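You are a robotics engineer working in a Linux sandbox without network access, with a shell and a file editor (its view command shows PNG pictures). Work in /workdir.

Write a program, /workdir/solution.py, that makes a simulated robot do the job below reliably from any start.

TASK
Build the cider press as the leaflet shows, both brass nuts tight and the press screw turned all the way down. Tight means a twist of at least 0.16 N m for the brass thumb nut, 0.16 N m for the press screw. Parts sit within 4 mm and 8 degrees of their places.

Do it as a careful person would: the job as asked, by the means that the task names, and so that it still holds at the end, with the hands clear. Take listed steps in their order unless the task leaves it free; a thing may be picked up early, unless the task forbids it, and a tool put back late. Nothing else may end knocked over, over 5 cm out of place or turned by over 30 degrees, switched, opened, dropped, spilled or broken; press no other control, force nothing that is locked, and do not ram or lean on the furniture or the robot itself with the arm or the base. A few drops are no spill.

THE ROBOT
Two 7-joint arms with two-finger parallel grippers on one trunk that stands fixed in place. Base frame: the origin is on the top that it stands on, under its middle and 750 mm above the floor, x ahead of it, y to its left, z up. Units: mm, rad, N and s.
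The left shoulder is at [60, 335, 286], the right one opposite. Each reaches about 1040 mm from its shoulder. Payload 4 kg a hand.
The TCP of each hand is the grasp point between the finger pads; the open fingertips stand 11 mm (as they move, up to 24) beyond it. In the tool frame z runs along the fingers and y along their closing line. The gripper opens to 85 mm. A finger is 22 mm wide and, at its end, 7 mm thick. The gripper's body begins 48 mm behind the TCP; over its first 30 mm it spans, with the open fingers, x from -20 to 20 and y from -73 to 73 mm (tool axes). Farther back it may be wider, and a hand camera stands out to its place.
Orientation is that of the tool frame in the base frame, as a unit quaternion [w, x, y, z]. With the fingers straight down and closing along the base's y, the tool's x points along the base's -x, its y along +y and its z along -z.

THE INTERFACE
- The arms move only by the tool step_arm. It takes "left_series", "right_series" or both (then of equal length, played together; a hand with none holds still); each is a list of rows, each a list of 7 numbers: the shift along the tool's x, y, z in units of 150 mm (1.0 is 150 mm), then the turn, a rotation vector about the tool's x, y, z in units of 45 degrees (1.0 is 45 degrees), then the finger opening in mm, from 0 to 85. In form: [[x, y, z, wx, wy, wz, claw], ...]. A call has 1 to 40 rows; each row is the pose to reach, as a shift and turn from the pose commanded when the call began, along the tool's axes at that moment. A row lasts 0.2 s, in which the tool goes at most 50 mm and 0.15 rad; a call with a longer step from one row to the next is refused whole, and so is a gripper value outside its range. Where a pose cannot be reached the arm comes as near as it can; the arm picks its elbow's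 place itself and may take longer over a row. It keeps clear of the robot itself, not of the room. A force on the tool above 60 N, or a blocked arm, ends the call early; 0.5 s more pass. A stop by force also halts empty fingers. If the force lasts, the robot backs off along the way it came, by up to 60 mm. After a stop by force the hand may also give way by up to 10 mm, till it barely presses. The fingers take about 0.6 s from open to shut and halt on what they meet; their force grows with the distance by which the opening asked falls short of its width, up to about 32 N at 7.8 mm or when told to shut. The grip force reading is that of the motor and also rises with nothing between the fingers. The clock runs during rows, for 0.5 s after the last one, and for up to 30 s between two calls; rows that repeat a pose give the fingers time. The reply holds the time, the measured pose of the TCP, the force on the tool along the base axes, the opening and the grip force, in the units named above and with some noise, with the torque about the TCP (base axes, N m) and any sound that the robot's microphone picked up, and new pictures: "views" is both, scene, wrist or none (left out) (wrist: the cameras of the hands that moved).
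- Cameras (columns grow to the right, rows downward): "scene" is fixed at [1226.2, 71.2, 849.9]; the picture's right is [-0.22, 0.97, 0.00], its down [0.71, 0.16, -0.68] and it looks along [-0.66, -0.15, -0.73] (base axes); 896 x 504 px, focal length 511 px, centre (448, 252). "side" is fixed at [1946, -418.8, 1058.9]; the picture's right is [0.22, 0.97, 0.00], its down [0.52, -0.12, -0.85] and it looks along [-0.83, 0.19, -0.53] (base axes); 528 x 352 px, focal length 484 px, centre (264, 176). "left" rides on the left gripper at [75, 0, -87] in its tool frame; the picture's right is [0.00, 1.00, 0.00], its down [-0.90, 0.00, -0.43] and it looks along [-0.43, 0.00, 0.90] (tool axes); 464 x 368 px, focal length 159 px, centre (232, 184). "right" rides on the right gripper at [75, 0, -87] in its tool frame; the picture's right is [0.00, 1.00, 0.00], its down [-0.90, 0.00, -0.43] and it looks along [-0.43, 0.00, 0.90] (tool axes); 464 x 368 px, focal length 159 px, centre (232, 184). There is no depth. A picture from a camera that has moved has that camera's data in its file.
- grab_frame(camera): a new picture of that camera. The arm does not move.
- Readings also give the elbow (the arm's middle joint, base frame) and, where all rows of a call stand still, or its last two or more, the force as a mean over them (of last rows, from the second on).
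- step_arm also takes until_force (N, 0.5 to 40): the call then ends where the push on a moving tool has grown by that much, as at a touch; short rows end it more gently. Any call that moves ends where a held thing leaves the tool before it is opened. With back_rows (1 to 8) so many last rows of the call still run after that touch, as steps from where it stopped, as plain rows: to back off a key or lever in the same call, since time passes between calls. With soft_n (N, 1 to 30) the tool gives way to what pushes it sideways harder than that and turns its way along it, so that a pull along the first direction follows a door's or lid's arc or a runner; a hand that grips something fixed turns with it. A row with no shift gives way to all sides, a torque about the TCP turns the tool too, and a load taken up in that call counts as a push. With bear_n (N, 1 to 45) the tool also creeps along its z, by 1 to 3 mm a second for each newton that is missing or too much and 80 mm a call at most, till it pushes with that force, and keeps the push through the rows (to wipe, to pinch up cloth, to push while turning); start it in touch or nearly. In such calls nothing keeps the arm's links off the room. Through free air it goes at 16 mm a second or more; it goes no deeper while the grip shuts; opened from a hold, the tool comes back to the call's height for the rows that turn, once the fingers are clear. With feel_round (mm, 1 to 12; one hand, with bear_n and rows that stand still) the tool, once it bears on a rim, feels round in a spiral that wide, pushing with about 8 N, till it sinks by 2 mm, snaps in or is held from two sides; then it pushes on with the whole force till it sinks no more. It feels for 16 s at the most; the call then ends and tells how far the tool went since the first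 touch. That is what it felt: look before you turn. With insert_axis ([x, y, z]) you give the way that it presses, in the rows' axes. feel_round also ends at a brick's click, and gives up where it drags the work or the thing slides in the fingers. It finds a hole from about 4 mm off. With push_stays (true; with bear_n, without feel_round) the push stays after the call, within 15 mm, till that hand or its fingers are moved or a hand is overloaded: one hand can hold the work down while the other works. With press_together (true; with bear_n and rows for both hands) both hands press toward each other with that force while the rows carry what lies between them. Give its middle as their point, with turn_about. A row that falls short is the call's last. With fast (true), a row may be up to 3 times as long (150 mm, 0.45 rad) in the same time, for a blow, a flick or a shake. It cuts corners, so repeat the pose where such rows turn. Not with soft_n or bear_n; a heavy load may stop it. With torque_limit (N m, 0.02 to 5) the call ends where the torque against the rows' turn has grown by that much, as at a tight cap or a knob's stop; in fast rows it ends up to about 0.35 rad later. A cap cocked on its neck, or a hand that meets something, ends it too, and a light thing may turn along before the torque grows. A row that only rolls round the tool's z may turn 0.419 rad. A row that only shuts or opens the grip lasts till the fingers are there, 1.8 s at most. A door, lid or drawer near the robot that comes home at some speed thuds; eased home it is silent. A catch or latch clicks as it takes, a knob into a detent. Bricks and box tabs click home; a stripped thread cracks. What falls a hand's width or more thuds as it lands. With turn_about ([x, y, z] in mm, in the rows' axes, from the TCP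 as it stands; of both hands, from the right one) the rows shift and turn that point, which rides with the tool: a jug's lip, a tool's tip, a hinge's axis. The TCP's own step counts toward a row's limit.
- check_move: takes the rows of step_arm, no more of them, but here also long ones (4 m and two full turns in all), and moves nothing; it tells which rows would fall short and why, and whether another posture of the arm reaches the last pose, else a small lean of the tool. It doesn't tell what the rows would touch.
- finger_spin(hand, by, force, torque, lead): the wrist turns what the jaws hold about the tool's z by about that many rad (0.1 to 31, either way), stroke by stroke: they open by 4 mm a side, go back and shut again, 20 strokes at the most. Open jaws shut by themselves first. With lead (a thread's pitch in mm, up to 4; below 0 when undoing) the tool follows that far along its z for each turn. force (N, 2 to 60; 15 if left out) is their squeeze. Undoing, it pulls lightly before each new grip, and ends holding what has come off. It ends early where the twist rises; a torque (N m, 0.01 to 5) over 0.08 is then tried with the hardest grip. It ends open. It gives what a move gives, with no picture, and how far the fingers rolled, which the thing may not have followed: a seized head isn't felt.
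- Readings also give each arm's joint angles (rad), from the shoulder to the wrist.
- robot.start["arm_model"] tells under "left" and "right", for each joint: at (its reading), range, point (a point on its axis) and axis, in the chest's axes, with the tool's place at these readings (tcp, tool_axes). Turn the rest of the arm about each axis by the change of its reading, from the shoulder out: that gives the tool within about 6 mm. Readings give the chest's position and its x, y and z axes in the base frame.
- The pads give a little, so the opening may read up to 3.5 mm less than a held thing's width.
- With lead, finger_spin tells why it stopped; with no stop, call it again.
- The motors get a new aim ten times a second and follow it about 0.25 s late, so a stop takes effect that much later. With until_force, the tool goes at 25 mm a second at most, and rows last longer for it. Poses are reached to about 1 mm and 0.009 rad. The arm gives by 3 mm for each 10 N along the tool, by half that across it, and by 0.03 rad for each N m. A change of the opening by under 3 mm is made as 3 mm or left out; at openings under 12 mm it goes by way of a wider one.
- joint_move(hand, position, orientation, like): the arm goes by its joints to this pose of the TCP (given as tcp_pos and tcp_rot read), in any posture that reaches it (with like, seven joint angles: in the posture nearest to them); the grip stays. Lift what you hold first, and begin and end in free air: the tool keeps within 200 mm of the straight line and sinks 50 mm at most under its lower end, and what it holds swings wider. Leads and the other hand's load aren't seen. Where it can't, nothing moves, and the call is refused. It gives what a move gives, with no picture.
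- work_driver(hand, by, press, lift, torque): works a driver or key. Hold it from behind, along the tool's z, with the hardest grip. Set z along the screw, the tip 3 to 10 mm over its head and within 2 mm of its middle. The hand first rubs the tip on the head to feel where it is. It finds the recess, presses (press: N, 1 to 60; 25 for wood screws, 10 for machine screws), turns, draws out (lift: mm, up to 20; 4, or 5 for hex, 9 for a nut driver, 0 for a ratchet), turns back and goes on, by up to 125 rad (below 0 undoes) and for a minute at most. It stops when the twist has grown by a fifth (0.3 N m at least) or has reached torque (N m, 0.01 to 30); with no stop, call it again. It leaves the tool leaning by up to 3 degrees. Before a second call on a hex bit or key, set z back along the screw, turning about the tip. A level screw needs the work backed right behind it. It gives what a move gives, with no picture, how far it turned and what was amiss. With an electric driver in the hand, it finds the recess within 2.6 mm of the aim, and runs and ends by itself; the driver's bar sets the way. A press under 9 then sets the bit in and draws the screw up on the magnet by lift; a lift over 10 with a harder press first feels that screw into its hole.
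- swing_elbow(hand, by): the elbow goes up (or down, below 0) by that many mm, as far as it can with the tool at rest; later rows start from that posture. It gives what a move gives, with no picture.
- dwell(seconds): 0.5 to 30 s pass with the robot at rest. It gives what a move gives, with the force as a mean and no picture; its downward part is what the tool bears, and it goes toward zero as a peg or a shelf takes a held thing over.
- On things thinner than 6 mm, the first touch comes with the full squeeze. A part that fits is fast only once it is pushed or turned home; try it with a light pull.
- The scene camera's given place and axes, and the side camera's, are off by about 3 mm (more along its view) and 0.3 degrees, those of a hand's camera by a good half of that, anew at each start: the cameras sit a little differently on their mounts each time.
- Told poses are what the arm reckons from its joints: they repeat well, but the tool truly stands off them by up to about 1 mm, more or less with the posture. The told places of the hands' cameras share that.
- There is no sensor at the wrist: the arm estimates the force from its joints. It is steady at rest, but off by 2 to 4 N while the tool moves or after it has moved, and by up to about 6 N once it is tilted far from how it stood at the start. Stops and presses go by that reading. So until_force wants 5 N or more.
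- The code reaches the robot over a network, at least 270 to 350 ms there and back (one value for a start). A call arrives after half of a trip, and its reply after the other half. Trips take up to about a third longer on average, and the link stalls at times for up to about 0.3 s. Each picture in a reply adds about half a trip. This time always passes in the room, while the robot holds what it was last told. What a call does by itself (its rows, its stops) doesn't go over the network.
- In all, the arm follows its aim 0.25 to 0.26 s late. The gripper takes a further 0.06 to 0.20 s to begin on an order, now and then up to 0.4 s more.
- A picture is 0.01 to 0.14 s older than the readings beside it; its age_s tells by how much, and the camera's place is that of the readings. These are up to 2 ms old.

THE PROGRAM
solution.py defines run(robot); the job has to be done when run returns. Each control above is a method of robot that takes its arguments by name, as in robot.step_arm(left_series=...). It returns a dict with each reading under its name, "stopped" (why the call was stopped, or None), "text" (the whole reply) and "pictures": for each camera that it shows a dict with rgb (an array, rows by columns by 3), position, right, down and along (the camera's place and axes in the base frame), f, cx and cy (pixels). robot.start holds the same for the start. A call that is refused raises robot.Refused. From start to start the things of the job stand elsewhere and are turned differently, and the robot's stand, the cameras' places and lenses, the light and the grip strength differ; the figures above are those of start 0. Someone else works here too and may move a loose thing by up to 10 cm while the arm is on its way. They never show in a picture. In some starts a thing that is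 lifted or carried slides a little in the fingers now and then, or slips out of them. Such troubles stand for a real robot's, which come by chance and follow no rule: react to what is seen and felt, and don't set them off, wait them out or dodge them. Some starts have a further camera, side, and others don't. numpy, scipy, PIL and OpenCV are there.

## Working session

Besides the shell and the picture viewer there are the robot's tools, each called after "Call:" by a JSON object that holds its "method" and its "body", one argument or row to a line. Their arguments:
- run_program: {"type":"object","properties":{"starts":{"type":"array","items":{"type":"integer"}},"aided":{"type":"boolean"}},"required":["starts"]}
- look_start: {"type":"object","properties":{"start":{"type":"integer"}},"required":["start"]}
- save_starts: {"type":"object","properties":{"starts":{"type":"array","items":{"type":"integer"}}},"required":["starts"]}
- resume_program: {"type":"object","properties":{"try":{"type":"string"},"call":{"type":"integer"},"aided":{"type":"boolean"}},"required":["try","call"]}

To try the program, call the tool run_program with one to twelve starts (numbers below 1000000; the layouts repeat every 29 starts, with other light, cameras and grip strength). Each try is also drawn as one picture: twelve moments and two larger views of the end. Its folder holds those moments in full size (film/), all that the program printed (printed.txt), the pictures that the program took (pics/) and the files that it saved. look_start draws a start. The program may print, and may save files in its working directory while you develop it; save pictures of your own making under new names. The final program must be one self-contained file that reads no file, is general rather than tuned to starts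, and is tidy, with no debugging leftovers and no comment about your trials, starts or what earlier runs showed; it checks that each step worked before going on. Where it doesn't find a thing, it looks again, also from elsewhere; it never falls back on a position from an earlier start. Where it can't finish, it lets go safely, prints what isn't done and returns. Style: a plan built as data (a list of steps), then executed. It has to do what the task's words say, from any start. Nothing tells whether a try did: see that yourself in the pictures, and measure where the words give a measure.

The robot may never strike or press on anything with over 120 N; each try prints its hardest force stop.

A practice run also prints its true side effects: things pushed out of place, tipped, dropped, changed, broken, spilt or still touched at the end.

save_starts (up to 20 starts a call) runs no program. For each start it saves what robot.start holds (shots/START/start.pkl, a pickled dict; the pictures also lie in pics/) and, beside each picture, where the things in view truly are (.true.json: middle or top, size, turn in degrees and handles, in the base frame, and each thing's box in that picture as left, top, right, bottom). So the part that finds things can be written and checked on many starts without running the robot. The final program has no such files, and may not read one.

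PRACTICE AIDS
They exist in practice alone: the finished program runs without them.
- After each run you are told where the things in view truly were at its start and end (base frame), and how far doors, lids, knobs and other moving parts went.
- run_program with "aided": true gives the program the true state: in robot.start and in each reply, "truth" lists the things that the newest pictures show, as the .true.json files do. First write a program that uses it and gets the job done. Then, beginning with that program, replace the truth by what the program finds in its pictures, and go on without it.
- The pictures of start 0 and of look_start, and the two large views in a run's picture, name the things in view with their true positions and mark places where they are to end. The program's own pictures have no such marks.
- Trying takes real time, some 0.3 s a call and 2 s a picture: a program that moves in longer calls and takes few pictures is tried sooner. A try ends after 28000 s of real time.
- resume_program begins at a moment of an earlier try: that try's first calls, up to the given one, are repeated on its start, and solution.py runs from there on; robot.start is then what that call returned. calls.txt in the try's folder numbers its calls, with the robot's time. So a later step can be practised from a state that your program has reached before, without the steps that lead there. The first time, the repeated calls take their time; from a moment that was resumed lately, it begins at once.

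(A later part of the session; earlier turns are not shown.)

```bash
cd /workdir && cat src/30_vision.py
```

```text
# ---------------------------------------------------------------- seeing

def ramp(values, low, high):
    return np.clip((values - low) / (high - low), 0, 1)


def in_sight(points, eye, screens):
    """Which of the points none of these things hides from the eye."""
    free = np.ones(len(points), bool)
    for screen in screens:
        into = inverse(screen.pose)
        local, local_eye = carry(into, points), carry(into, eye)
        behind = free & screen.kind.bounds.hides(local, local_eye, 0.5)
        if behind.any():
            free[behind] = ~hidden_by(screen.kind.solids, local[behind], local_eye, 0.5)
    return free


class View:
    """A picture with its camera. Press is the pose of the press, as far as it is known,
    and hand the pose and opening of the gripper that the camera rides on."""

    def __init__(self, picture, press=None, hand=None, mount=np.eye(4)):
        axes = np.array([picture[name] for name in ("right", "down", "along")]).T
        self.told = frame(Rotation.from_matrix(axes).as_matrix(), picture["position"])
        self.pose = self.told @ mount
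        self.focal, self.middle = picture["f"], np.array([picture["cx"], picture["cy"]]) - 0.5
        self.rgb = np.asarray(picture["rgb"], np.uint8)
        self.press, self.hand = press, hand
        self.layers = {}

    @property
    def eye(self):
        return self.pose[:3, 3]

    def project(self, points, pose=None):
        local = carry(inverse(self.pose if pose is None else pose), points)
        return self.middle + self.focal * local[..., :2] / np.maximum(local[..., 2:], 1)

    def mm_per_pixel(self, point):
        return max((point - self.eye) @ self.pose[:3, 2], 20) / self.focal

    def coarser(self, point, mm_per_pixel):
        """The same view with pixels at least this large at the point."""
        shrink = min(1.0, self.mm_per_pixel(point) / mm_per_pixel)
        small = copy.copy(self)
        small.rgb = cv2.resize(self.rgb, None, fx=shrink, fy=shrink, interpolation=cv2.INTER_AREA)
        small.focal, small.middle, small.layers = self.focal * shrink, (self.middle + 0.5) * shrink - 0.5, {}
        return small

    def sees(self, points, screens=()):
        """Which points are in the picture, and hidden neither by the hand nor by one of these things."""
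        pixels = self.project(points)
        seen = np.all((pixels > 2) & (pixels < np.array(self.rgb.shape[1::-1]) - 3), -1)
        if self.hand:
            into = inverse(self.hand[0])
            seen[seen] = ~hidden_by(finger_solids(self.hand[1]), carry(into, points[seen]), carry(into, self.eye), 1.0)
        seen[seen] = in_sight(points[seen], self.eye, screens)
        return seen

    def layer(self, name):
        if name not in self.layers:
            self.layers[name] = np.asarray(LAYERS[name](self), np.float32)
        return self.layers[name]

    def sample(self, name, pixels):
        flat = np.asarray(pixels, np.float32).reshape(-1, 2)
        image = self.layer(name)
        grid = np.resize(flat, (len(flat) // 1024 + 1, 1024, 2))
        values = cv2.remap(image, grid, None, cv2.INTER_LINEAR)
        return values.reshape((-1,) + image.shape[2:])[:len(flat)].reshape(pixels.shape[:-1] + image.shape[2:])


def smooth_layer(view):
    return cv2.GaussianBlur(view.rgb.astype(np.float32), (0, 0), 0.6)


def red_layer(view):
    r, g, b = cv2.split(view.layer("smooth"))
    return ramp((r - g - 1.5 * np.maximum(g - b, 0)) / (r + 30), 0.05, 0.25)


def dark_layer(view):
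    r, g, b = cv2.split(view.layer("smooth"))
    return ramp(np.maximum(r, g), 115, 50) * ramp((r - b) / (r + 40), 0.35, 0.2)


def warm_layer(view):
    r, g, b = cv2.split(view.layer("smooth"))
    return ramp((r - b) / (r + 15), 0.3, 0.65) * (1 - view.layer("red"))


def oak_layer(view):
    """Oak is redder for its brightness than the pine board in the same picture."""
    board = carry(view.press, BARE_BOARD)
    pine = view.sample("smooth", view.project(board[view.sees(board)]))
    if len(pine) < 20:
        return view.layer("warm")
    pine = np.median(pine[pine[:, 1] >= np.median(pine[:, 1])], 0)
    r, g, b = cv2.split(view.layer("smooth") / (pine + 1))
    return ramp(3.5 * r - 4.4 * g + b, 0.18, 0.3) * ramp(b / (r + 0.05), 1.2, 1.0) * (1 - view.layer("red"))


def pale_layer(view):
    return np.log(np.maximum(view.layer("smooth")[..., 2], 50) / 50)


def grain_layer(view):
    """The direction of edges as a doubled angle, of unit length where they are clear."""
    across, down = (cv2.Scharr(view.layer("smooth"), -1, *order, scale=1 / 32) for order in ((1, 0), (0, 1)))
    xx, yy, xy = (across ** 2).sum(-1), (down ** 2).sum(-1), (across * down).sum(-1)
    floor = 5 + 0.03 * view.layer("smooth").max(-1)
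    return np.dstack([xx - yy, 2 * xy]) / (xx + yy + floor ** 2)[..., None]


LAYERS = {"smooth": smooth_layer, "red": red_layer, "dark": dark_layer, "warm": warm_layer, "oak": oak_layer,
          "pale": pale_layer, "grain": grain_layer}


def find_sieve_holes(view, press, reach):
    """Which of the sieve's holes are seen, and at which pixels; they may be off by reach (mm)."""
    scale = view.mm_per_pixel(carry(press, SIEVE_TOP * Z))
    size = max(0.9, 1.2 / scale)
    spots = ndimage.gaussian_laplace(np.log(view.rgb.mean(-1) + 20), size) * size ** 2
    view.layers["spots"] = np.clip(spots, -0.05, 0.05).astype(np.float32)
    ticks = np.arange(-reach, reach + 0.1, 0.75)
    offsets = np.stack(np.meshgrid(ticks, ticks, [0.0]), -1).reshape(-1, 1, 3)
    trials = np.concatenate([carry(press, carry(turn(Z * yaw), SIEVE_HOLES) + offsets)
                             for yaw in np.arange(-reach, reach + 0.1, 1.5) * 0.7 * DEG])
    holes = trials[view.sample("spots", view.project(trials)).sum(1).argmax()]
    seen, found = [], []
    for index in np.flatnonzero(view.sees(holes)):
        column, row = np.round(view.project(holes[index])).astype(int)
        down, across = np.unravel_index(spots[row - 1:row + 2, column - 1:column + 2].argmax(), (3, 3))
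        around = spots[row + down - 2:row + down + 1, column + across - 2:column + across + 1]
        if around.shape == (3, 3) and around[1, 1] >= max(around.max(), 0.012):
            seen.append(index)
            found.append([column + across - 1 + peak_offset(*around[1]), row + down - 1 + peak_offset(*around[:, 1])])
    return np.array(seen, int), np.reshape(found, (-1, 2))


def peak_offset(before, at, after):
    return np.clip((after - before) / 2 / np.maximum(2 * at - before - after, 1e-9), -1, 1)


def fit_sieve(views, press, mount, reach, mount_play=1e-3):
    """The press's pose and the camera's error on its mount, from the sieve's holes; None if too few fit."""
    sightings = [(view, *find_sieve_holes(view, press, reach)) for view in views]
    sightings = [sighting for sighting in sightings if len(sighting[1]) >= 10]
    if len(sightings) < 0.7 * len(views):
        return None

    def poses(values):
        return press @ shift(*values[:2], 0) @ turn(Z * values[2]), mount @ twist(values[3:])

    def misses(values):
        new_press, new_mount = poses(values)
        return np.concatenate([(view.project(carry(new_press, SIEVE_HOLES[seen]), view.told @ new_mount) - found).ravel()
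                               for view, seen, found in sightings]
                              + [values[3:] / mount_play / np.repeat([4.0, 0.008], 3)])

    fit = optimize.least_squares(misses, np.zeros(9), loss="soft_l1", f_scale=0.25, x_scale="jac")
    return poses(fit.x) if np.percentile(np.abs(fit.fun), 75) < 0.45 else None


Outline = namedtuple("Outline", "points normals inward")


def contour(kind, eye, step):
    """The edges of a part that the eye sees, all in the part's frame: points, directions, and the side
    on which the part lies (1 to the right as the eye sees it, -1 to the left, 0 on both)."""
    edges = [map(np.concatenate, zip(*solid.edges(eye, step))) for solid in kind.solids]
    points, ways = map(np.concatenate, zip(*edges))
    sight = unit(eye - points)
    keep = np.sum([solid.distance(points) < 0.05 for solid in kind.solids], 0) == 1
    keep &= np.abs((sight * ways).sum(1)) < 0.97
    keep[keep] = ~hidden_by(kind.solids, points[keep], eye, -0.2)
    points, ways, right = points[keep], ways[keep], unit(np.cross(ways, sight)[keep])
    beside = np.r_[points + 1.2 * right, points - 1.2 * right]
    covered = hidden_by(kind.solids, eye + 3 * (beside - eye), eye, 0).reshape(2, -1).astype(int)
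    return points, ways, covered[0] - covered[1]


def edge_pixels(view, poses, points, ways):
    """Where the points of edges show in the picture, and the normals to the right of the edges there."""
    pixels, ahead = (view.project(carry_each(poses, along)) for along in (points, points + 0.1 * ways))
    return pixels, unit(ahead - pixels)[..., ::-1] * (-1, 1)


def outline(kind, pose, view, screens=()):
    """The edges that the view should show."""
    step = max(2.0, 2.2 * view.mm_per_pixel(carry(pose, kind.bounds.middle)))
    points, ways, inward = contour(kind, carry(inverse(pose), view.eye), step)
    seen = view.sees(carry(pose, points), screens)
    return Outline(points[seen], edge_pixels(view, pose, points[seen], ways[seen])[1], inward[seen])


def edge_clarity(view, pixels, normals, inward, colour):
    """How clearly edges with these normals show at these pixels."""
    doubled = np.stack([normals[..., 0] ** 2 - normals[..., 1] ** 2, 2 * normals[..., 0] * normals[..., 1]], -1)
    along = np.maximum((view.sample("grain", pixels) * doubled).sum(-1), 0)
    inside, outside = (view.sample(colour, pixels + side * inward[..., None] * normals) for side in (1.5, -1.5))
    return along * np.where(inward, ramp(inside - outside, -0.6, 0.3), 0.5)


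@functools.cache
def sketches(kind):
    """Directions all round a part, and its contour from each: equally many points of one end, of the other end
    and of its sides."""
    heights = spaced(-1, 1, 0.01)
    sights = circle(1, 2.39996 * np.arange(len(heights))) * np.sqrt(1 - heights ** 2)[:, None] + np.outer(heights, Z)
    axis, contours = kind.bounds.half.argmax(), []
    for sight in sights:
        points, ways, inward = contour(kind, kind.core + 220 * sight, 2.0)
        end = np.sign(points - kind.bounds.middle)[:, axis] * (np.abs(ways[:, axis]) < 0.7)
        groups = [np.flatnonzero((end == which) | (which not in end)) for which in (-1, 1, 0)]
        chosen = np.concatenate([group[spaced(0, len(group), len(group) / 30).astype(int)] for group in groups])
        contours.append((points[chosen], ways[chosen], inward[chosen]))
    return sights, *map(np.array, zip(*contours))


def likeness(kind, poses, views, stride=1):
    """For each of the poses, how clearly the views show both ends and the sides of the part, in its colour."""
    sights, points, ways, inward = sketches(kind)
    shares = np.full((len(poses), 3), 0.03)
    for view, first in itertools.product(views, range(0, len(poses), 2000)):
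        some = poses[first:first + 2000]
        toward = np.einsum("ni,nij->nj", view.eye - carry_each(some, kind.core[None])[:, 0], some[:, :3, :3])
        sketch = (toward @ sights.T).argmax(1), slice(stride // 2, None, stride)
        pixels, normals = edge_pixels(view, some, points[sketch], ways[sketch])
        colour = view.sample(kind.colour, pixels + 1.5 * inward[sketch][..., None] * normals)
        clarity = edge_clarity(view, pixels, normals, inward[sketch], kind.colour) * (0.2 + 0.8 * colour)
        shares[first:first + 2000] += clarity.reshape(len(some), 3, -1).mean(-1) / len(views)
    return np.cbrt(shares.prod(1))


def match_edges(view, pixels, edges, colour, reach):
    """How far along each normal the best edge lies, and how clear it is."""
    steps = np.arange(-reach - 0.5, reach + 0.6, 0.5)
    track = pixels[:, None] + steps[:, None] * edges.normals[:, None]
    ahead, behind = (view.sample("smooth", track + side * edges.normals[:, None]) for side in (0.7, -0.7))
    strength = np.linalg.norm(ahead - behind, axis=-1)
    clear = edge_clarity(view, track, edges.normals[:, None], edges.inward[:, None], colour)
    peak = (strength[:, 1:-1] >= strength[:, :-2]) & (strength[:, 1:-1] >= strength[:, 2:])
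    merit = peak * (clear * np.sqrt(strength) * np.exp(-0.8 * (steps / reach) ** 2))[:, 1:-1]
    rows, best = np.arange(len(pixels)), merit.argmax(1) + 1
    offsets = steps[best] + 0.5 * peak_offset(*(strength[rows, best + k] for k in (-1, 0, 1)))
    return offsets, clear[rows, best] * (merit.max(1) > 0)


Fit = namedtuple("Fit", "kind pose support")


def best_of(fits):
    return max(fits, key=lambda fit: fit.support)


def refine(kind, pose, views, play, screens=(), pivot=None, reaches=(4, 3, 2, 1.5, 1.5)):
    """Moves the part's model until its edges lie on those of the pictures. Play is how far it may be off
    along and about the axes of the pivot. Support is the share of its edges that are then borne out."""
    pivot = spot(carry(pose, kind.core), heading(pose[:3, 0])) if pivot is None else pivot
    hung, moved, support = inverse(pivot) @ pose, np.zeros(6), 0.0
    firmness = np.diag(np.r_[1 / np.square(play), 1 / 0.3 ** 2])
    for reach in reaches:
        slopes, offsets, clears = [], [], []
        for view in views:
            edges = outline(kind, pose, view, screens)
            if len(edges.points) < 6:
                continue
            points = carry(pose, edges.points)
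            pixels = view.project(points)
            offset, clear = match_edges(view, pixels, edges, kind.colour, reach)
            pull = np.stack([((view.project(points + 0.01 * axis) - pixels) * edges.normals).sum(1) / 0.01
                             for axis in pivot[:3, :3].T], 1)
            slopes.append(np.c_[pull, np.cross(carry(inverse(pivot), points) - moved[:3], pull), edges.inward])
            offsets.append(offset)
            clears.append(clear)
        if not slopes:
            return Fit(kind, pose, 0.0)
        slopes, offsets, clears = map(np.concatenate, (slopes, offsets, clears))
        step = np.zeros(7)
        for tolerance in np.geomspace(reach, 0.25 * reach, 5):
            weights = clears / (1 + ((offsets - slopes @ step) / tolerance) ** 2) ** 2
            step = np.linalg.solve(slopes.T * weights @ slopes + firmness,
                                   slopes.T * weights @ offsets - firmness @ np.r_[moved, 0])
        moved = moved + step[:6]
        pose = pivot @ twist(moved) @ hung
        support = ramp(clears, 0.05, 0.4) @ np.exp(-((offsets - slopes @ step) / 0.7) ** 2) / (len(clears) + 15)
    return Fit(kind, pose, support)
```

```bash
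cd /workdir && cat src/40_arm.py src/50_bench.py
```

```text
# ---------------------------------------------------------------- moving

UPPER_ARM, FOREARM, WRIST_TO_TCP, LINK_RADIUS = 421.0, 314.0, 310.0, 46.0
Posture = namedtuple("Posture", "elbow wrist length lean bend roll")
Load = namedtuple("Load", "kind pose width origin")


def roll_between(start, end):
    """The roll about the tool's axis that is left once that axis has swung into place."""
    return heading((swing(start[:3, 2], end[:3, 2]) @ start)[:3, :3].T @ end[:3, 0])


def between(start, end, share, roll):
    """The pose at this share of the way: the tool's axis swings evenly while the tool rolls about it."""
    lean = untwist(swing(start[:3, 2], end[:3, 2]))[3:]
    attitude = turn(lean * share) @ start @ turn(Z * share * roll)
    return frame(attitude[:3, :3], start[:3, 3] + share * (end[:3, 3] - start[:3, 3]))


class Arm:
    """One arm with its hand and camera."""

    def __init__(self, robot, side):
        self.robot, self.side = robot, side
        model = robot.start["arm_model"][side]
        self.shoulder = np.add(robot.start["chest position"], model["point"][1])
        self.swivel_sense = np.sign(model["axis"][0][2])
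        self.roll_sense = np.sign(np.dot(model["axis"][6], model["tool_axes"][2]))
        outward = np.sign(self.shoulder[1])
        self.home = shift(self.shoulder + (450, 150 * outward, 54)) @ pointing_down(-outward)
        self.mount = np.eye(4)
        self.load = None
        self.follow(robot.start)
        self.opening = min(self.width, 85.0)

    def follow(self, reply, wanted=None):
        """Takes in the readings and keeps track of the commanded pose (aim), from which the next rows count.
        Tells whether the wanted pose was reached."""
        w, x, y, z = reply[self.side + "_tcp_rot"]
        self.pose = frame(Rotation.from_quat([x, y, z, w]).as_matrix(), reply[self.side + "_tcp_pos"])
        self.width = reply[self.side + "_grip_width"]
        self.elbow = np.array(reply[self.side + "_elbow"])
        self.joints = np.array(reply[self.side + "_joint angles"])
        self.reply = reply
        off = None if wanted is None else untwist(inverse(wanted) @ self.pose)
        if off is None or np.abs(off / np.repeat([7, 0.05], 3)).max() > 1:
            self.aim, self.doubt = self.pose, 1.0
            return False
        self.doubt = min(1.0, self.doubt + np.linalg.norm(wanted[:3, 3] - self.aim[:3, 3]) / 800)
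        self.aim = wanted @ twist(off * self.doubt)
        self.doubt = max(0.2, self.doubt / (1 + self.doubt))
        return True

    def look(self, press):
        self.play([self.aim], views="wrist")
        return View(self.reply["pictures"][self.side], press, (self.pose, self.width), self.mount)

    def posture(self, poses):
        """How the arm stands at these poses with its elbow up: the wrist's distance from the shoulder,
        how far the upper arm leans out, and the bend and the roll of the wrist."""
        wrist = poses[..., :3, 3] - WRIST_TO_TCP * poses[..., :3, 2]
        length = np.linalg.norm(wrist - self.shoulder, axis=-1, keepdims=True)
        out = (wrist - self.shoulder) / length
        along = np.clip((length ** 2 + UPPER_ARM ** 2 - FOREARM ** 2) / (2 * length), -UPPER_ARM, UPPER_ARM)
        elbow = self.shoulder + along * out + np.sqrt(UPPER_ARM ** 2 - along ** 2) * unit(Z - out * out[..., 2:])
        lean = angle_between(out, Z) - np.arccos(along[..., 0] / UPPER_ARM)
        x, y, z = np.einsum("...i,...ij->j...", unit(wrist - elbow), poses[..., :3, :3])
        return Posture(elbow, wrist, length[..., 0], lean, np.arccos(np.clip(z, -1, 1)), -np.arctan2(y, x))

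    def ease(self, poses):
        """How well the arm reaches these poses: below 0 not at all, 1 with room to spare."""
        _, _, length, lean, bend, roll = self.posture(poses)
        return np.min([np.ones_like(length), (722 - length) / 60, (length - 260) / 40, (lean - 0.12) / 0.35,
                       (bend - 0.3) / 0.3, (1.95 - bend) / 0.2, (2.7 - np.abs(roll)) / 0.5], 0)

    def body(self, poses, opening, load=None):
        """Points on the arm, the hand and its load at these poses, each with the room to keep round it."""
        poses, skin = np.array(poses), hand_skin(round(opening))
        if load:
            skin = np.r_[skin, np.insert(carry(load.pose, load.kind.skin), 3, 0.0, 1)]
        hand = np.c_[carry_each(poses, skin[:, :3]).reshape(-1, 3), np.tile(skin[:, 3], len(poses))]
        elbow, wrist = self.posture(poses)[:2]
        links = np.r_[np.linspace(0.7 * self.shoulder + 0.3 * elbow, elbow, 10), np.linspace(elbow, wrist, 10)]
        return np.r_[hand, np.insert(links.reshape(-1, 3), 3, LINK_RADIUS, 1)]

    def raised(self, pose, height):
        """The pose lifted to at least this height, and moved in or out as far as the arm's reach then asks."""
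        if pose[2, 3] >= height:
            return pose
        pose = shift(0, 0, height - pose[2, 3]) @ pose
        inward = unit((self.shoulder - self.posture(pose).wrist) * (1, 1, 0))
        while self.posture(pose).length > 705:
            pose = shift(5 * inward) @ pose
        while self.posture(pose).lean < 0.12 and self.posture(pose).length < 700:
            pose = shift(-5 * inward) @ pose
        return pose

    def path(self, stops, stride):
        """Poses from the present aim through the stops, rolling the way that keeps the wrist off its stop."""
        poses, wound = [self.aim], self.joints[6] * self.roll_sense
        for end in stops:
            start, end_roll = poses[-1], self.posture(end).roll
            roll = roll_between(start, end)
            roll += 2 * np.pi * round((end_roll - wound - roll) / (2 * np.pi))
            rows = max(np.linalg.norm(end[:3, 3] - start[:3, 3]) / stride,
                       np.hypot(roll, angle_between(start[:3, 2], end[:3, 2])) / 0.14, 1e-6)
            poses += [between(start, end, share, roll) for share in np.linspace(0, 1, int(np.ceil(rows)) + 1)[1:]]
            wound = end_roll
        return poses[1:]

    def play(self, poses, views="none", **options):
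        """Runs through the poses, in as many calls as it takes. Tells whether something stopped the arm."""
        while poses:
            moves = [untwist(inverse(self.aim) @ pose) for pose in poses[:40]]
            count = next((k for k, move in enumerate(moves) if np.linalg.norm(move[3:]) > 2.8), len(moves))
            rows = [[*(move[:3] / 150).tolist(), *(move[3:] / (45 * DEG)).tolist(), float(self.opening)]
                    for move in moves[:count]]
            end, poses = poses[count - 1], poses[count:]
            reply = self.robot.step_arm(views=views, **{self.side + "_series": rows}, **options)
            reached = self.follow(reply, None if reply["stopped"] else end)
            if self.load and self.width < self.load.width - 3:
                name, self.load = self.load.kind.name, None
                raise Trouble(f"the {name} slipped out of the fingers")
            if reply["stopped"]:
                return True
            if not reached:
                raise Trouble(f"the {self.side} arm fell short of its pose")
        return False

    def move(self, *stops, stride=35.0, **options):
        """Moves where nothing should be in the way."""
        if self.play(self.path(stops, stride), **options):
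            raise Trouble(f"the {self.side} arm was stopped: {self.reply['stopped']}")

    def creep(self, *stops):
        """Moves slowly between things, and gives up on meeting one."""
        self.move(*stops, stride=8.0, until_force=16)

    def feel(self, stop, force=7):
        """Moves on to a light touch; tells whether there was one."""
        return self.play(self.path([stop], 3.0), until_force=force)

    def grip(self, opening):
        self.opening = opening
        self.play([self.aim])

    def lift_elbow(self):
        sag = self.posture(self.pose).elbow[2] - self.elbow[2]
        if sag > 15:
            self.follow(self.robot.swing_elbow(hand=self.side, by=float(min(2 * sag, 200))))

    def is_tangled(self):
        """Whether the joints stand otherwise than posture takes them to."""
        return min(self.joints[1] + 0.2, self.joints[3], self.joints[5]) < 0 or abs(self.joints[2]) > 2

    def untangle(self):
        """Goes home by the joints, into the posture with the elbow up."""
        _, wrist, _, lean, bend, roll = self.posture(self.home)
        like = [self.swivel_sense * heading(wrist - self.shoulder), lean, 0, 1.3, 0, bend, self.roll_sense * roll]
        x, y, z, w = Rotation.from_matrix(self.home[:3, :3]).as_quat().tolist()
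        self.follow(self.robot.joint_move(hand=self.side, position=self.home[:3, 3].tolist(),
                                          orientation=[w, x, y, z], like=[float(angle) for angle in like]))


# ---------------------------------------------------------------- the bench

class Thing:
    def __init__(self, kind, pose):
        self.kind, self.pose = kind, pose

    @property
    def middle(self):
        return carry(self.pose, self.kind.bounds.middle)

    @property
    def core(self):
        return carry(self.pose, self.kind.core)

    @property
    def top(self):
        return np.r_[self.core[:2], carry(self.pose, self.kind.skin)[:, 2].max()]


class Bench:
    """What is known to stand where."""

    def __init__(self):
        self.press = None
        self.leaflet = None
        self.cloth = None
        self.loose = []
        self.seated = []

    def move_press(self, press):
        for thing in self.seated:
            thing.pose = press @ inverse(self.press) @ thing.pose
        self.press = press

    def obstacles(self):
        """Each thing with the doubt about its place. Until the leaflet is found, all behind the board is shut."""
        leaflet = self.leaflet or Thing(BACKDROP, self.press @ shift(0, BOARD.high[1] + 15, 0) @ LEAFLET_LEAN)
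        fixed = [Thing(BASE, self.press), Thing(RACK, self.press)] + self.seated
        loose = self.loose + [self.cloth] * bool(self.cloth)
        return [(thing, 0.0) for thing in fixed] + [(thing, 2.5) for thing in loose] + [(leaflet, 6.0)]

    def above_ground(self, points):
        """The distance of points from the table and the board."""
        return np.minimum(points[..., 2], BOARD.distance(carry(inverse(self.press), points)))

    def room(self, body, ignore=None, enough=20.0):
        """The least distance between the body's points and anything on the bench."""
        body = body[body[:, 2] - body[:, 3] < 300]
        return self.room_beside(body, ignore, np.min(self.above_ground(body[:, :3]) - body[:, 3], initial=enough))

    def room_beside(self, body, ignore, least):
        """The same as room, the ground left out."""
        points, keep = body[:, :3], body[:, 3]
        for thing, doubt in self.obstacles():
            radius = thing.kind.size + doubt + max(least, 0)
            near = np.square(points - thing.middle).sum(1) < np.square(radius + keep)
            if thing is not ignore and near.any():
                local = carry(inverse(thing.pose), points[near])
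                least = min(least, (distance_to(thing.kind.solids, local) - keep[near]).min() - doubt)
        return least

    def relief(self, middle, step, half, ignore):
        """The heights of all that stands round the middle, on a grid along the axes of that pose."""
        ticks = np.arange(-half, half + 1) * step
        ground = carry(middle, plane_grid(ticks, ticks))
        heights = np.where(self.above_ground(ground + 5 * Z) < 0, BOARD_TOP, 0).astype(np.float32)
        points = np.concatenate([carry(inverse(middle) @ thing.pose, thing.kind.skin) for thing in self.screens(ignore)])
        cells = np.round(points[:, :2] / step).astype(int) + half
        inside = np.all((cells >= 0) & (cells <= 2 * half), 1)
        np.maximum.at(heights, tuple(cells[inside].T), points[inside, 2])
        return ndimage.grey_closing(heights, size=(int(7 / step) + 1,) * 2)

    def rack_place(self, kind, pose):
        """The pose squared up between the rack's rails, if it is that of a stave standing there; else None."""
        local = inverse(self.press) @ pose
        x, y, z = carry(local, kind.core)
        column = min(RACK_COLUMNS, key=lambda column: abs(column - x))
        if kind is STAVE and abs(x - column) < 7 and -110 < y < 70 and z > 45 and abs(local[2, 2]) > 0.95:
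            return self.press @ shift(column, y, BOARD_TOP)
        return None

    def screens(self, ignore=None):
        """What may stand between a camera and a part."""
        return [thing for thing, _ in self.obstacles() if thing is not ignore and thing.kind is not BACKDROP]
```

```bash
cd /workdir && cat src/60_find.py src/65_grasp.py
```

```text
# ---------------------------------------------------------------- finding

MAP_STEP, RELIEF_STEP = 3.5, 1.25
LEANS = [np.eye(4)[None]] + [np.array([turn(circle(lean * DEG, azimuth))
                                       for lean in (-58, -42, -28, -17, -8, 0, 8, 17, 28, 42, 58)])
                             for azimuth in all_round(8)[:4]]
FREE_PLAY = (3, 3, 2, 0.1, 0.1, 0.1)
LEVEL_PLAY = (3, 3, 1e-3, 1e-5, 1e-5, 0.1)
RACK_PLAY = (0.08, 0.5, 1e-3, 1e-5, 1e-5, 1e-3)
FAINT, CLEAR, SURE = 0.22, 0.35, 0.55
# The kinds that are searched for together, and the support from afar that spares them a closer look.
LOOK_ALIKES = {(HOOP,): CLEAR, (BEAM,): CLEAR, (PLUNGER,): CLEAR, (SCREW,): CLEAR, (NUT, CAP): SURE, (STAVE,): SURE}


def colour_map(views, colour, points, screens=()):
    """How much each point has this colour, as a mean over the views that see it; near views count more."""
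    flat = points.reshape(-1, 3)
    total, weight = np.zeros(len(flat)), np.full(len(flat), 0.1)
    for view in views:
        seen = np.flatnonzero(view.sees(flat, screens))
        sharpness = np.square(view.focal / np.linalg.norm(flat[seen] - view.eye, axis=1))
        total[seen] += sharpness * view.sample(colour, view.project(flat[seen]))
        weight[seen] += sharpness
    return (total / weight).reshape(points.shape[:-1]).astype(np.float32)


def footprint_match(values, points, band):
    """For each cell of the map, how much more the footprint of these points has the colour than its surround."""
    cells = np.round(points[:, :2] / MAP_STEP).astype(int)
    half = np.abs(cells).max() + band + 2
    inside = np.zeros((2 * half + 1,) * 2, bool)
    inside[tuple((cells + half).T)] = True
    inside = ndimage.binary_closing(inside, np.ones((3, 3)))
    around = ndimage.binary_dilation(inside, iterations=band + 1) & ~ndimage.binary_dilation(inside)
    return cv2.filter2D(values, -1, inside / inside.sum() - around / around.sum())


def find_press(views):
    """The rough pose of the press, by the shape of its red tray; None if it is not seen."""
    grid = plane_grid(np.arange(60, 1000, MAP_STEP), np.arange(-520, 560, MAP_STEP))
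    red = colour_map(views, "red", grid + 28 * Z)
    tray = skin_of(TRAY, 3)
    tray = tray[np.hypot(tray[:, 0], tray[:, 1]) > 48]
    best_match, best_pose = 0.4, None
    for yaw in all_round(120):
        match = footprint_match(red, carry(turn(Z * yaw), tray), 4)
        if match.max() > best_match:
            best_match, best_pose = match.max(), shift(grid.reshape(-1, 3)[match.argmax()]) @ turn(Z * yaw)
    return best_pose


def bench_grid(bench):
    return carry(bench.press, plane_grid(np.arange(-500, 580, MAP_STEP), np.arange(-250, 340, MAP_STEP)))


def peaks_of(match, count, least):
    """The cells of the highest separate peaks of the map."""
    cells = np.argwhere((match == ndimage.maximum_filter(match, 9)) & (match > least))
    return [tuple(cell) for cell in cells[np.argsort(-match[tuple(cells.T)])[:count]]]


def find_leaflet(views, bench):
    """The leaflet behind the board, first by the pale strip along its foot; None if it is not seen."""
    grid = carry(bench.press, plane_grid(np.arange(-450, 450, MAP_STEP), np.arange(145, 380, MAP_STEP)))
    pale = colour_map(views, "pale", grid + 5 * Z, bench.screens())
    strip = LEAFLET.skin[LEAFLET.skin[:, 2] < 15]
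    yaws = np.arange(-40, 41, 1.5) * DEG
    matches = np.array([footprint_match(pale, carry(turn(Z * yaw) @ LEAFLET_LEAN, strip), 3) for yaw in yaws])
    views = [view.coarser(carry(bench.press, 200 * Y), 4.0) for view in views]
    for k, row, column in peaks_of(matches, 8, 0.02):
        foot = shift(grid[row, column]) @ frame(bench.press[:3, :3]) @ turn(Z * yaws[k])
        fit = best_of(refine(LEAFLET, foot @ shift(along, -4, 0) @ LEAFLET_LEAN, views, (20, 8, 1, 0.02, 0.002, 0.05),
                             pivot=foot) for along in (-40, -20, 0, 20, 40))
        if fit.support > 0.58:
            return Thing(LEAFLET, fit.pose)
    return None


def find_cloth(views, bench):
    """The largest patch of warm colour off the board, if it is larger than any part; else None."""
    grid = bench_grid(bench)
    warm = colour_map(views, "warm", grid + 25 * Z, bench.screens()) > 0.4
    patches, _ = ndimage.label(ndimage.binary_opening(warm & (bench.above_ground(grid + 40 * Z) > 39), iterations=2))
    cloth = patches == np.argmax(np.bincount(patches.ravel(), minlength=2)[1:]) + 1
    if cloth.sum() * MAP_STEP ** 2 < 13000:
        return None
    return Thing(Kind("cloth", None, [Round(22, (0, 55), at[:2]) for at in grid[::8, ::8][cloth[::8, ::8]]]), np.eye(4))


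def likely_places(kind, views, bench, count):
    """The places where the pictures have most the colour and footprint of this kind, each with how well it matches."""
    grid = bench_grid(bench)
    maps, best = {}, np.zeros(grid.shape[:2])
    for attitude in kind.attitudes:
        bulk = carry(attitude, kind.skin)
        bulk[:, 2] -= bulk[:, 2].min()
        height = min((17, 35, 58), key=lambda level: abs(5 - carry(attitude, kind.skin)[:, 2].min() - level))
        if height not in maps:
            maps[height] = colour_map(views, kind.colour, grid + height * Z, bench.screens())
        best = np.maximum(best, footprint_match(maps[height], bulk[np.abs(bulk[:, 2] + BOARD_TOP - height) < 25], 3))
    if bench.leaflet:
        across, behind, _ = np.moveaxis(carry(inverse(bench.leaflet.pose), grid), -1, 0)
        best[(behind > 0) & (np.abs(across) < 260)] = 0
    if bench.cloth and kind.colour in ("warm", "oak"):
        best[distance_to(bench.cloth.kind.solids, grid) < 25] = 0
    return [(grid[cell], best[cell]) for cell in peaks_of(best, count, 0.12)]


def best_views(views, point, screens, count):
    """The sharpest views that have a free sight of what is round the point."""
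    around = point + np.r_[np.eye(3), -np.eye(3)[:2]] * 12
    merits = [np.mean(view.sees(around, screens)) ** 2 / np.linalg.norm(view.eye - point) for view in views]
    return [views[k] for k in np.argsort(merits)[:-count - 1:-1] if merits[k] > 0]


def resting_poses(kind, place, spread, bench, ignore):
    """The poses in which a part could rest with its core within spread of the place: in each of its attitudes,
    and leaning from these as far as what lies under it lets it sink."""
    stride, middle = 2 + (spread > 40), shift(*place[:2], 0) @ frame(bench.press[:3, :3])
    count = int(spread / RELIEF_STEP / stride)
    margin = int(np.linalg.norm(kind.pith - kind.core, axis=1).max() / RELIEF_STEP) + 1
    ticks = np.arange(-count, count + 1) * stride * RELIEF_STEP
    relief = bench.relief(middle, RELIEF_STEP, count * stride + margin, ignore)
    under = np.lib.stride_tricks.sliding_window_view(relief, (2 * count * stride + 1,) * 2)[..., ::stride, ::stride]
    found = []
    for attitude, leans in itertools.product(kind.attitudes, LEANS):
        points = carry_each(leans @ attitude, kind.pith).astype(np.float32)
        across, along = np.moveaxis(np.round(points[..., :2] / RELIEF_STEP).astype(int) + margin, -1, 0)
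        heights = (under[across, along] - points[..., 2, None, None]).max(1) + PITH_DEPTH
        lean = heights.argmin(0)
        i, j = np.nonzero((len(leans) == 1) | ~np.isin(lean, (0, len(leans) // 2, len(leans) - 1)))
        poses = leans[lean[i, j]] @ attitude
        poses[:, :3, 3] += np.c_[ticks[i], ticks[j], heights.min(0)[i, j]]
        found.append((middle @ poses).astype(np.float32))
    return np.concatenate(found)


def best_poses(kind, poses, views, count):
    """Those of the poses that the views bear out best, each well apart from the better ones."""
    for stride, most in ((6, len(poses) // 20 + 300), (1, 2000)):
        poses = poses[np.argsort(-likeness(kind, poses, views, stride))[:most]]
    marks = carry_each(poses, kind.bounds.middle + np.diag(kind.bounds.half))
    while count and len(poses):
        yield shift(poses[0, :3, 3]) @ turn(untwist(poses[0])[3:])
        same = carry_each(poses[0] @ kind.twins, kind.bounds.middle + np.diag(kind.bounds.half))
        apart = np.linalg.norm(marks[:, None] - same, axis=-1).max(-1).min(-1) > 3 + kind.size / 10
        poses, marks, count = poses[apart], marks[apart], count - 1


def levelled(fit, bench):
    """The fit's pose set upright on the ground under it, if it is nearly so and there is room for that; else None."""
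    kind = fit.kind
    core = carry(fit.pose, kind.core)
    ground = core[2] - bench.above_ground(core)
    level = spot((*core[:2], BOARD_TOP * (ground > BOARD_TOP - 0.01)), heading(fit.pose[:3, 0]))
    near = angle_between(fit.pose[:3, 2], Z) < 12 * DEG and np.linalg.norm(carry(level, kind.core) - core) < 4
    return level if near and bench.above_ground(carry(level, kind.skin)).min() > -1 else None


def refit(kind, pose, views, bench, ignore):
    """The fit of a part that has not changed its height or tilt."""
    racked = bench.rack_place(kind, pose)
    if racked is None:
        return refine(kind, pose, views, LEVEL_PLAY, bench.screens(ignore))
    return refine(kind, racked, views, RACK_PLAY, bench.screens(ignore))


def is_still_there(thing, views, bench):
    """Whether the views bear out a known thing. Among the rack's many edges, a stave is told by its colour."""
    if bench.rack_place(thing.kind, thing.pose) is None:
        close = best_views(views, thing.top, bench.screens(thing), 4)
        return refit(thing.kind, thing.pose, close, bench, thing).support > FAINT
    line = carry(thing.pose, np.arange(45, 85, 4)[:, None] * Z)
    sides = [view for view in views if view.sees(line).all() and angle_between(view.eye - line[-1], Z) > 15 * DEG]
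    return not sides or np.mean([view.sample("warm", view.project(line)) for view in sides]) > 0.45


def colour_share(fit, views, screens):
    """How much of what the views should show of the part has its colour."""
    kind, values = fit.kind, [np.zeros(1)]
    for view in views:
        eye = carry(inverse(fit.pose), view.eye)
        points = carry(fit.pose, kind.skin[~hidden_by(kind.solids, kind.skin, eye, -0.2)])
        values.append(view.sample(kind.colour, view.project(points))[view.sees(points, screens)])
    return np.concatenate(values).mean()


def locate(kind, place, views, bench, known=None, spread=None):
    """The best fit of a part whose core lies about over this place, in any way that it can lie there.
    Known is the thing that it is taken to be, if any."""
    screens, spread = bench.screens(known), spread or max(10, 0.4 * kind.size * (kind.colour == "oak"))
    top = np.r_[place[:2], max(place[2], BOARD_TOP + kind.bounds.high[2])]
    views = best_views(views, top, screens, 4) if len(views) > 4 else views
    rough_views = [view.coarser(place, 1.8) for view in views]
    trials = list(best_poses(kind, resting_poses(kind, place, spread, bench, known), rough_views, int(5 + spread / 5)))
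    fits = [Fit(kind, trials[0], 0.0)]
    for pose in trials + ([known.pose] if known and known.kind is kind else []):
        pose = refine(kind, pose, rough_views, FREE_PLAY, screens, reaches=(4, 3)).pose
        fit = refine(kind, pose, views, FREE_PLAY, screens)
        level = levelled(fit, bench)
        if level is not None:
            fit = refit(kind, level, views, bench, known)
        skin = carry(fit.pose, kind.skin)
        if bench.above_ground(skin).min() > -3 and bench.room(np.insert(skin, 3, 0, 1), known) > -5.5:
            fits.append(fit._replace(support=fit.support * ramp(colour_share(fit, views, screens), 0, 0.3)))
    return best_of(fits)


# ---------------------------------------------------------------- choosing a grasp

APPROACH, LET_GO_BY, AMPLE_ROOM = 45.0, 8.0, 3.5
GRASP_TILTS = np.array([0, 10, 20, 30, 40, 50, 60, 75, 90]) * DEG
MOST_LEAN = 60 * DEG
Transfer = namedtuple("Transfer", "arm grasp width opening goal")


@functools.lru_cache
def grasps_of(kind):
    """Poses of the hand in the part's frame, the part's width there, and their costs."""
    grasps = []
    for hold, tilt in itertools.product(kind.holds, np.union1d(GRASP_TILTS, -GRASP_TILTS)):
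        line = np.linspace(-hold.span, hold.span, 9)[:, None] * Z
        for share, aside in itertools.product((1, 0.7, 0.4), (0, 3, -3, 6, -6) if tilt else (0,)):
            tips = pointing_down(0) @ turn(Y * tilt) @ shift(aside, 0, share * hold.depth)
            across, _, beyond = carry(inverse(tips), line).T
            covered = ramp(np.minimum(11 - np.abs(across), -beyond), -1, 4).mean()
            pose = hold.pose @ tips @ shift(0, 0, -fingertip(hold.width))
            cost = hold.cost + 1.2 * (1 - covered) + 0.03 * abs(aside) + 0.5 * np.sqrt(abs(tilt))
            if covered > 0.5:
                grasps += [(twin @ pose, hold.width, cost) for twin in kind.twins]
    return tuple(map(np.array, zip(*grasps)))


def plan_transfer(thing, goals, bench, arms, most_lean=MOST_LEAN, rise=APPROACH):
    """The best arm (the first is favoured), grasp and goal to take the thing to one of the goals, coming
    down on it from this far up with the hand leaning no more than this; None if there is no way."""
    grasps, widths, costs = grasps_of(thing.kind)
    corners = np.stack([np.stack([x + 0 * widths, y * (widths / 2 + PAD_THICKNESS), fingertip(widths)], -1)
                        for x, y in itertools.product((-11, 11), (-1, 1))], 1)
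    usable = bench.above_ground(carry_each(thing.pose @ grasps, corners)).min(-1) > 0.8
    usable &= angle_between((goals[0] @ grasps)[:, :3, 2], -Z) < most_lean + 2 * DEG
    grasps, widths, costs, corners = grasps[usable], widths[usable], costs[usable], corners[usable]
    picks, places = thing.pose @ grasps, goals @ grasps[:, None]
    afloat = bench.above_ground(carry_each(places, corners[:, None])).min(-1) > 0.8
    ease = np.array([np.minimum(arm.ease(picks)[:, None], arm.ease(places)) for arm in arms])
    hopes = np.where(afloat & (ease > 0), np.sqrt(np.maximum(ease, 0)) - costs[:, None], -np.inf)
    hopes[1:] -= 0.1

    @functools.cache
    def room_to_pick(a, g):
        """The room that the hand has on its way in, and the opening that gives it most."""
        way = [picks[g] @ shift(0, 0, -back) for back in (0, 14, 28, APPROACH)]
        shut = bench.room(arms[a].body(way[:1], widths[g]), thing, AMPLE_ROOM)
        return max((shut if shut < 0 else bench.room(arms[a].body(way, opening), enough=shut), opening)
                   for opening in widths[g] + (9, 14))

    @functools.cache
    def room_to_place(a, width, rounded_pose):
        pose = np.reshape(rounded_pose, (4, 4))
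        room = bench.room(arms[a].body([pose, pose @ shift(0, 0, -20)], width + LET_GO_BY), thing, AMPLE_ROOM)
        way = [shift(0, 0, height) @ pose for height in np.arange(0, rise, 20)]
        return room if room < 0 else bench.room(arms[a].body(way, width), thing, room)

    def merit(hope, room):
        return hope + np.sqrt(room / AMPLE_ROOM) - 1 if room > 0.8 else -np.inf

    best, best_merit = None, -np.inf
    for a, g, k in zip(*np.unravel_index(np.argsort(-hopes, None), hopes.shape)):
        if hopes[a, g, k] <= best_merit + 0.05:
            break
        room, opening = room_to_pick(a, g)
        if merit(hopes[a, g, k], room) > best_merit:
            room = min(room, room_to_place(a, widths[g], tuple(places[g, k].round(3).ravel())))
            if merit(hopes[a, g, k], room) > best_merit:
                best, best_merit = Transfer(arms[a], grasps[g], widths[g], opening, goals[k]), merit(hopes[a, g, k], room)
    return best


def resting_places(thing, bench, arms):
    """Sets of places from which the thing is easier to take: first standing upright, then lying as it does now
    with its top toward the nearer shoulder."""
    kind = thing.kind

    def freest(poses, above=-1.0):
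        skin = kind.skin[kind.skin[:, 2] > above]
        merits = np.array([min(bench.room_beside(np.insert(carry(pose, skin), 3, 0, 1), thing, 60.0) / 60,
                               max(arm.ease(shift(pose[:3, 3]) @ pointing_down(yaw)) for arm in arms for yaw in all_round(4)))
                           for pose in poses])
        return [poses[k] for k in np.argsort(-merits, kind="stable")[:4] if merits[k] > 0.1]

    places = [bench.press @ shift(x, y, BOARD_TOP) for x in range(-330, 331, 30) for y in range(-85, 66, 25)]
    if kind is SCREW:
        upright = [bench.press @ shift(*STAND_PLACE, BOARD_TOP)]
    else:
        upright = freest([bench.press @ place for place in RACK_PLACES], 30) if kind is STAVE else freest(places)
    yield [pose @ turned for pose in upright for turned in kind.fits]
    lying = turn(-Z * heading(thing.pose[:3, 2])) @ frame(thing.pose[:3, :3]) @ shift(-kind.core)
    lying = shift(0, 0, -carry(lying, kind.skin)[:, 2].min()) @ lying
    ways = [min((arm.shoulder - place[:3, 3] for arm in arms), key=np.linalg.norm) for place in places]
    yield freest([spot(place[:3, 3], heading(way)) @ lying for place, way in zip(places, ways)])
```

```bash
cd /workdir && cat src/70_work.py
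```

```text
# ---------------------------------------------------------------- getting about

CRUISE_HEIGHTS = (0, 140, 180, 220, 260, 300, 340, 380)
TALLEST_LOOSE = 100.0
CALIBRATION_TOUR = ((-60, 340, -100), (60, 230, -100), (0, 230, 0), (-40, 230, 100))
SURVEY_TOUR = ((-330, 60), (-320, -110), (-170, -130), (-130, 110), (50, -140), (110, 130), (230, -120), (300, 60),
               (410, -70))


def outlooks():
    """Attitudes of the hand, with a line of sight of its camera and what each costs."""
    leans = [(np.eye(4), 0.0)] + [(turn(circle(lean, azimuth)), 0.8 * lean)
                                  for lean in (20 * DEG, 40 * DEG) for azimuth in all_round(8)]
    sights = [(unit(np.array(sight)), cost) for sight, cost in
              (((-0.25, 0, 1), 0.0), ((-0.15, 0.5, 1), 0.15), ((-0.15, -0.5, 1), 0.15))]
    for (lean, lean_cost), yaw, (sight, sight_cost) in itertools.product(leans, all_round(12), sights):
        attitude = lean @ pointing_down(yaw)
        yield attitude, carry(attitude, sight), lean_cost + sight_cost


OUTLOOK_ATTITUDES, OUTLOOK_SIGHTS, OUTLOOK_COSTS = map(np.array, zip(*outlooks()))


class Worker:
    """The robot at its bench: it moves the arms about and looks at things."""

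    def __init__(self, robot):
        self.robot = robot
        self.arms = [Arm(robot, "left"), Arm(robot, "right")]
        self.bench = Bench()
        self.surveys = itertools.count()

    def use(self, arm):
        if arm is not self.arm:
            self.park()
            self.arm = arm

    def park(self):
        arm = self.arm
        if arm.is_tangled():
            with contextlib.suppress(Trouble):
                arm.move(arm.raised(arm.aim, arm.home[2, 3]))
            arm.untangle()
        self.travel(arm.home)
        arm.lift_elbow()

    def travel(self, goal):
        """Goes up, across at the lowest height that is clear, and down to the goal."""
        arm = self.arm

        def room(poses, floor=-np.inf):
            body = arm.body(poses, max(arm.width, arm.opening), arm.load)
            return min(self.bench.room(body), (body[:, 2] - floor).min() + 15)

        at_ends = min(room([arm.aim]), room([goal]), 12)
        for height in CRUISE_HEIGHTS:
            stops = [arm.raised(arm.aim, height), arm.raised(goal, height), goal]
            rising, across, whole = (arm.path(stops[:count], 35.0) for count in (1, 2, 3))
            if room(across[len(rising) - 1:], TALLEST_LOOSE) > 18 and room(whole) > at_ends - 3:
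                break
        arm.move(*stops)

    def look_at(self, target, distance, earlier=(), arms=None, ignore=None, through=False):
        """A new view of the target from about this distance, and from another side than the earlier ones."""
        options = []
        for arm, stretch in itertools.product(arms or self.arms, (1, 1.25, 1.6, 2.2)):
            eyes = target - stretch * distance * OUTLOOK_SIGHTS
            poses = OUTLOOK_ATTITUDES.copy()
            poses[:, :3, 3] = eyes - poses[:, :3, :3] @ CAMERA_PLACE
            ease = arm.ease(poses)
            merit = ease - OUTLOOK_COSTS - np.log(stretch) - 0.15 * (arm is not self.arm)
            merit -= 0.03 * np.abs(arm.posture(poses).roll - arm.posture(arm.aim).roll)
            for view in earlier:
                merit -= ramp(angle_between(eyes - target, view.eye - target), 40 * DEG, 0)
            options += [(merit[k], arm, poses[k], eyes[k]) for k in np.flatnonzero(ease > 0.1)]
        for _, arm, pose, eye in sorted(options, key=lambda option: -option[0]):
            if ((through or in_sight(target[None], eye, self.bench.screens(ignore))[0])
                    and self.bench.room(arm.body([pose], arm.opening, arm.load)) > 14):
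                self.use(arm)
                self.travel(pose)
                return arm.look()
        raise NoOutlook("there is no clear place to look from")

    def room_views(self):
        cameras = [name for name in self.robot.start["pictures"] if name in ("scene", "side")]
        return [View(self.robot.grab_frame(camera=name)["pictures"][name]) for name in cameras]

    def close_views(self, target, distance, ignore=None):
        views = [self.look_at(target, distance, ignore=ignore)]
        return views + [self.look_at(target, distance, views, [self.arm], ignore)]

    def calibrate(self, arm):
        """Looks at the sieve from several sides, to learn the press's pose and how the camera sits on the hand."""
        self.use(arm)
        bench, views = self.bench, []
        outward = heading(bench.press[:3, 3] - arm.shoulder)
        for aside, height, yaw in CALIBRATION_TOUR:
            eye = shift(carry(bench.press, height * Z)) @ pointing_down(outward + yaw * DEG) @ shift(aside * Y)
            pose = eye @ shift(-CAMERA_PLACE)
            while bench.room(arm.body([pose], arm.opening)) < 18:
                pose = shift(0, 0, 10) @ pose
            self.travel(pose)
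            views.append(arm.look())
            if len(views) == 1:
                bench.press, _ = fit_sieve(views, bench.press, arm.mount, 16)
        bench.press, arm.mount = fit_sieve(views, bench.press, arm.mount, 6, 1)
        for view in views:
            view.pose = view.told @ arm.mount
        return views

    def get_bearings(self):
        """Finds the press, takes both hands out of the way and calibrates their cameras. Gives the views taken."""
        hands = {arm.side: (arm.pose, arm.width) for arm in self.arms}
        views = [View(picture, hand=hands.get(name)) for name, picture in self.robot.start["pictures"].items()]
        self.bench.press = find_press(views)
        for self.arm in self.arms:
            self.arm.opening = 24.0
            self.park()
        views = [view for arm in self.arms for view in self.calibrate(arm)]
        self.bench.loose = [Thing(STAVE, self.bench.press @ place) for place in RACK_PLACES]
        return views

    def search(self, kinds, count, views, far_views):
        """Adds up to so many things of these kinds to the loose ones. Doubtful places get a closer look."""
        bench, doubtful = self.bench, []
        enough = len(bench.loose) + count
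        for place, match in likely_places(kinds[0], views + far_views, bench, count + 4):
            if len(bench.loose) < enough:
                fit = best_of(locate(kind, place, views, bench) for kind in kinds)
                if fit.support > LOOK_ALIKES[kinds]:
                    bench.loose.append(Thing(fit.kind, fit.pose))
                else:
                    doubtful.append((fit.support + match, carry(fit.pose, fit.kind.core) if fit.support > FAINT else place))
        for _, place in sorted(doubtful, key=lambda pair: -pair[0]):
            if len(bench.loose) < enough:
                with contextlib.suppress(NoOutlook):
                    close = self.close_views(np.r_[place[:2], BOARD_TOP + kinds[0].bounds.middle[2]], 170 + kinds[0].size / 2)
                    fit = best_of(locate(kind, place, close, bench) for kind in kinds)
                    if fit.support > CLEAR:
                        bench.loose.append(Thing(fit.kind, fit.pose))

    def survey(self, wanted, earlier=()):
        """Looks all over the bench, checks the known loose things and searches for the missing ones."""
        bench, views = self.bench, list(earlier)
        aside = circle(25, 2.4 * next(self.surveys))
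        for place in SURVEY_TOUR:
            views.append(self.look_at(carry(bench.press, aside + (*place, 45)), 260, through=True))
        far_views = self.room_views()
        bench.leaflet = bench.leaflet or find_leaflet(views + far_views, bench)
        bench.cloth = None
        bench.cloth = find_cloth(views + far_views, bench)
        bench.loose = [thing for thing in bench.loose if is_still_there(thing, views, bench)]
        for kinds in LOOK_ALIKES:
            missing = sum(kind in kinds for kind in wanted) - sum(thing.kind in kinds for thing in bench.loose)
            if missing > 0:
                self.search(kinds, missing, views, far_views)
```

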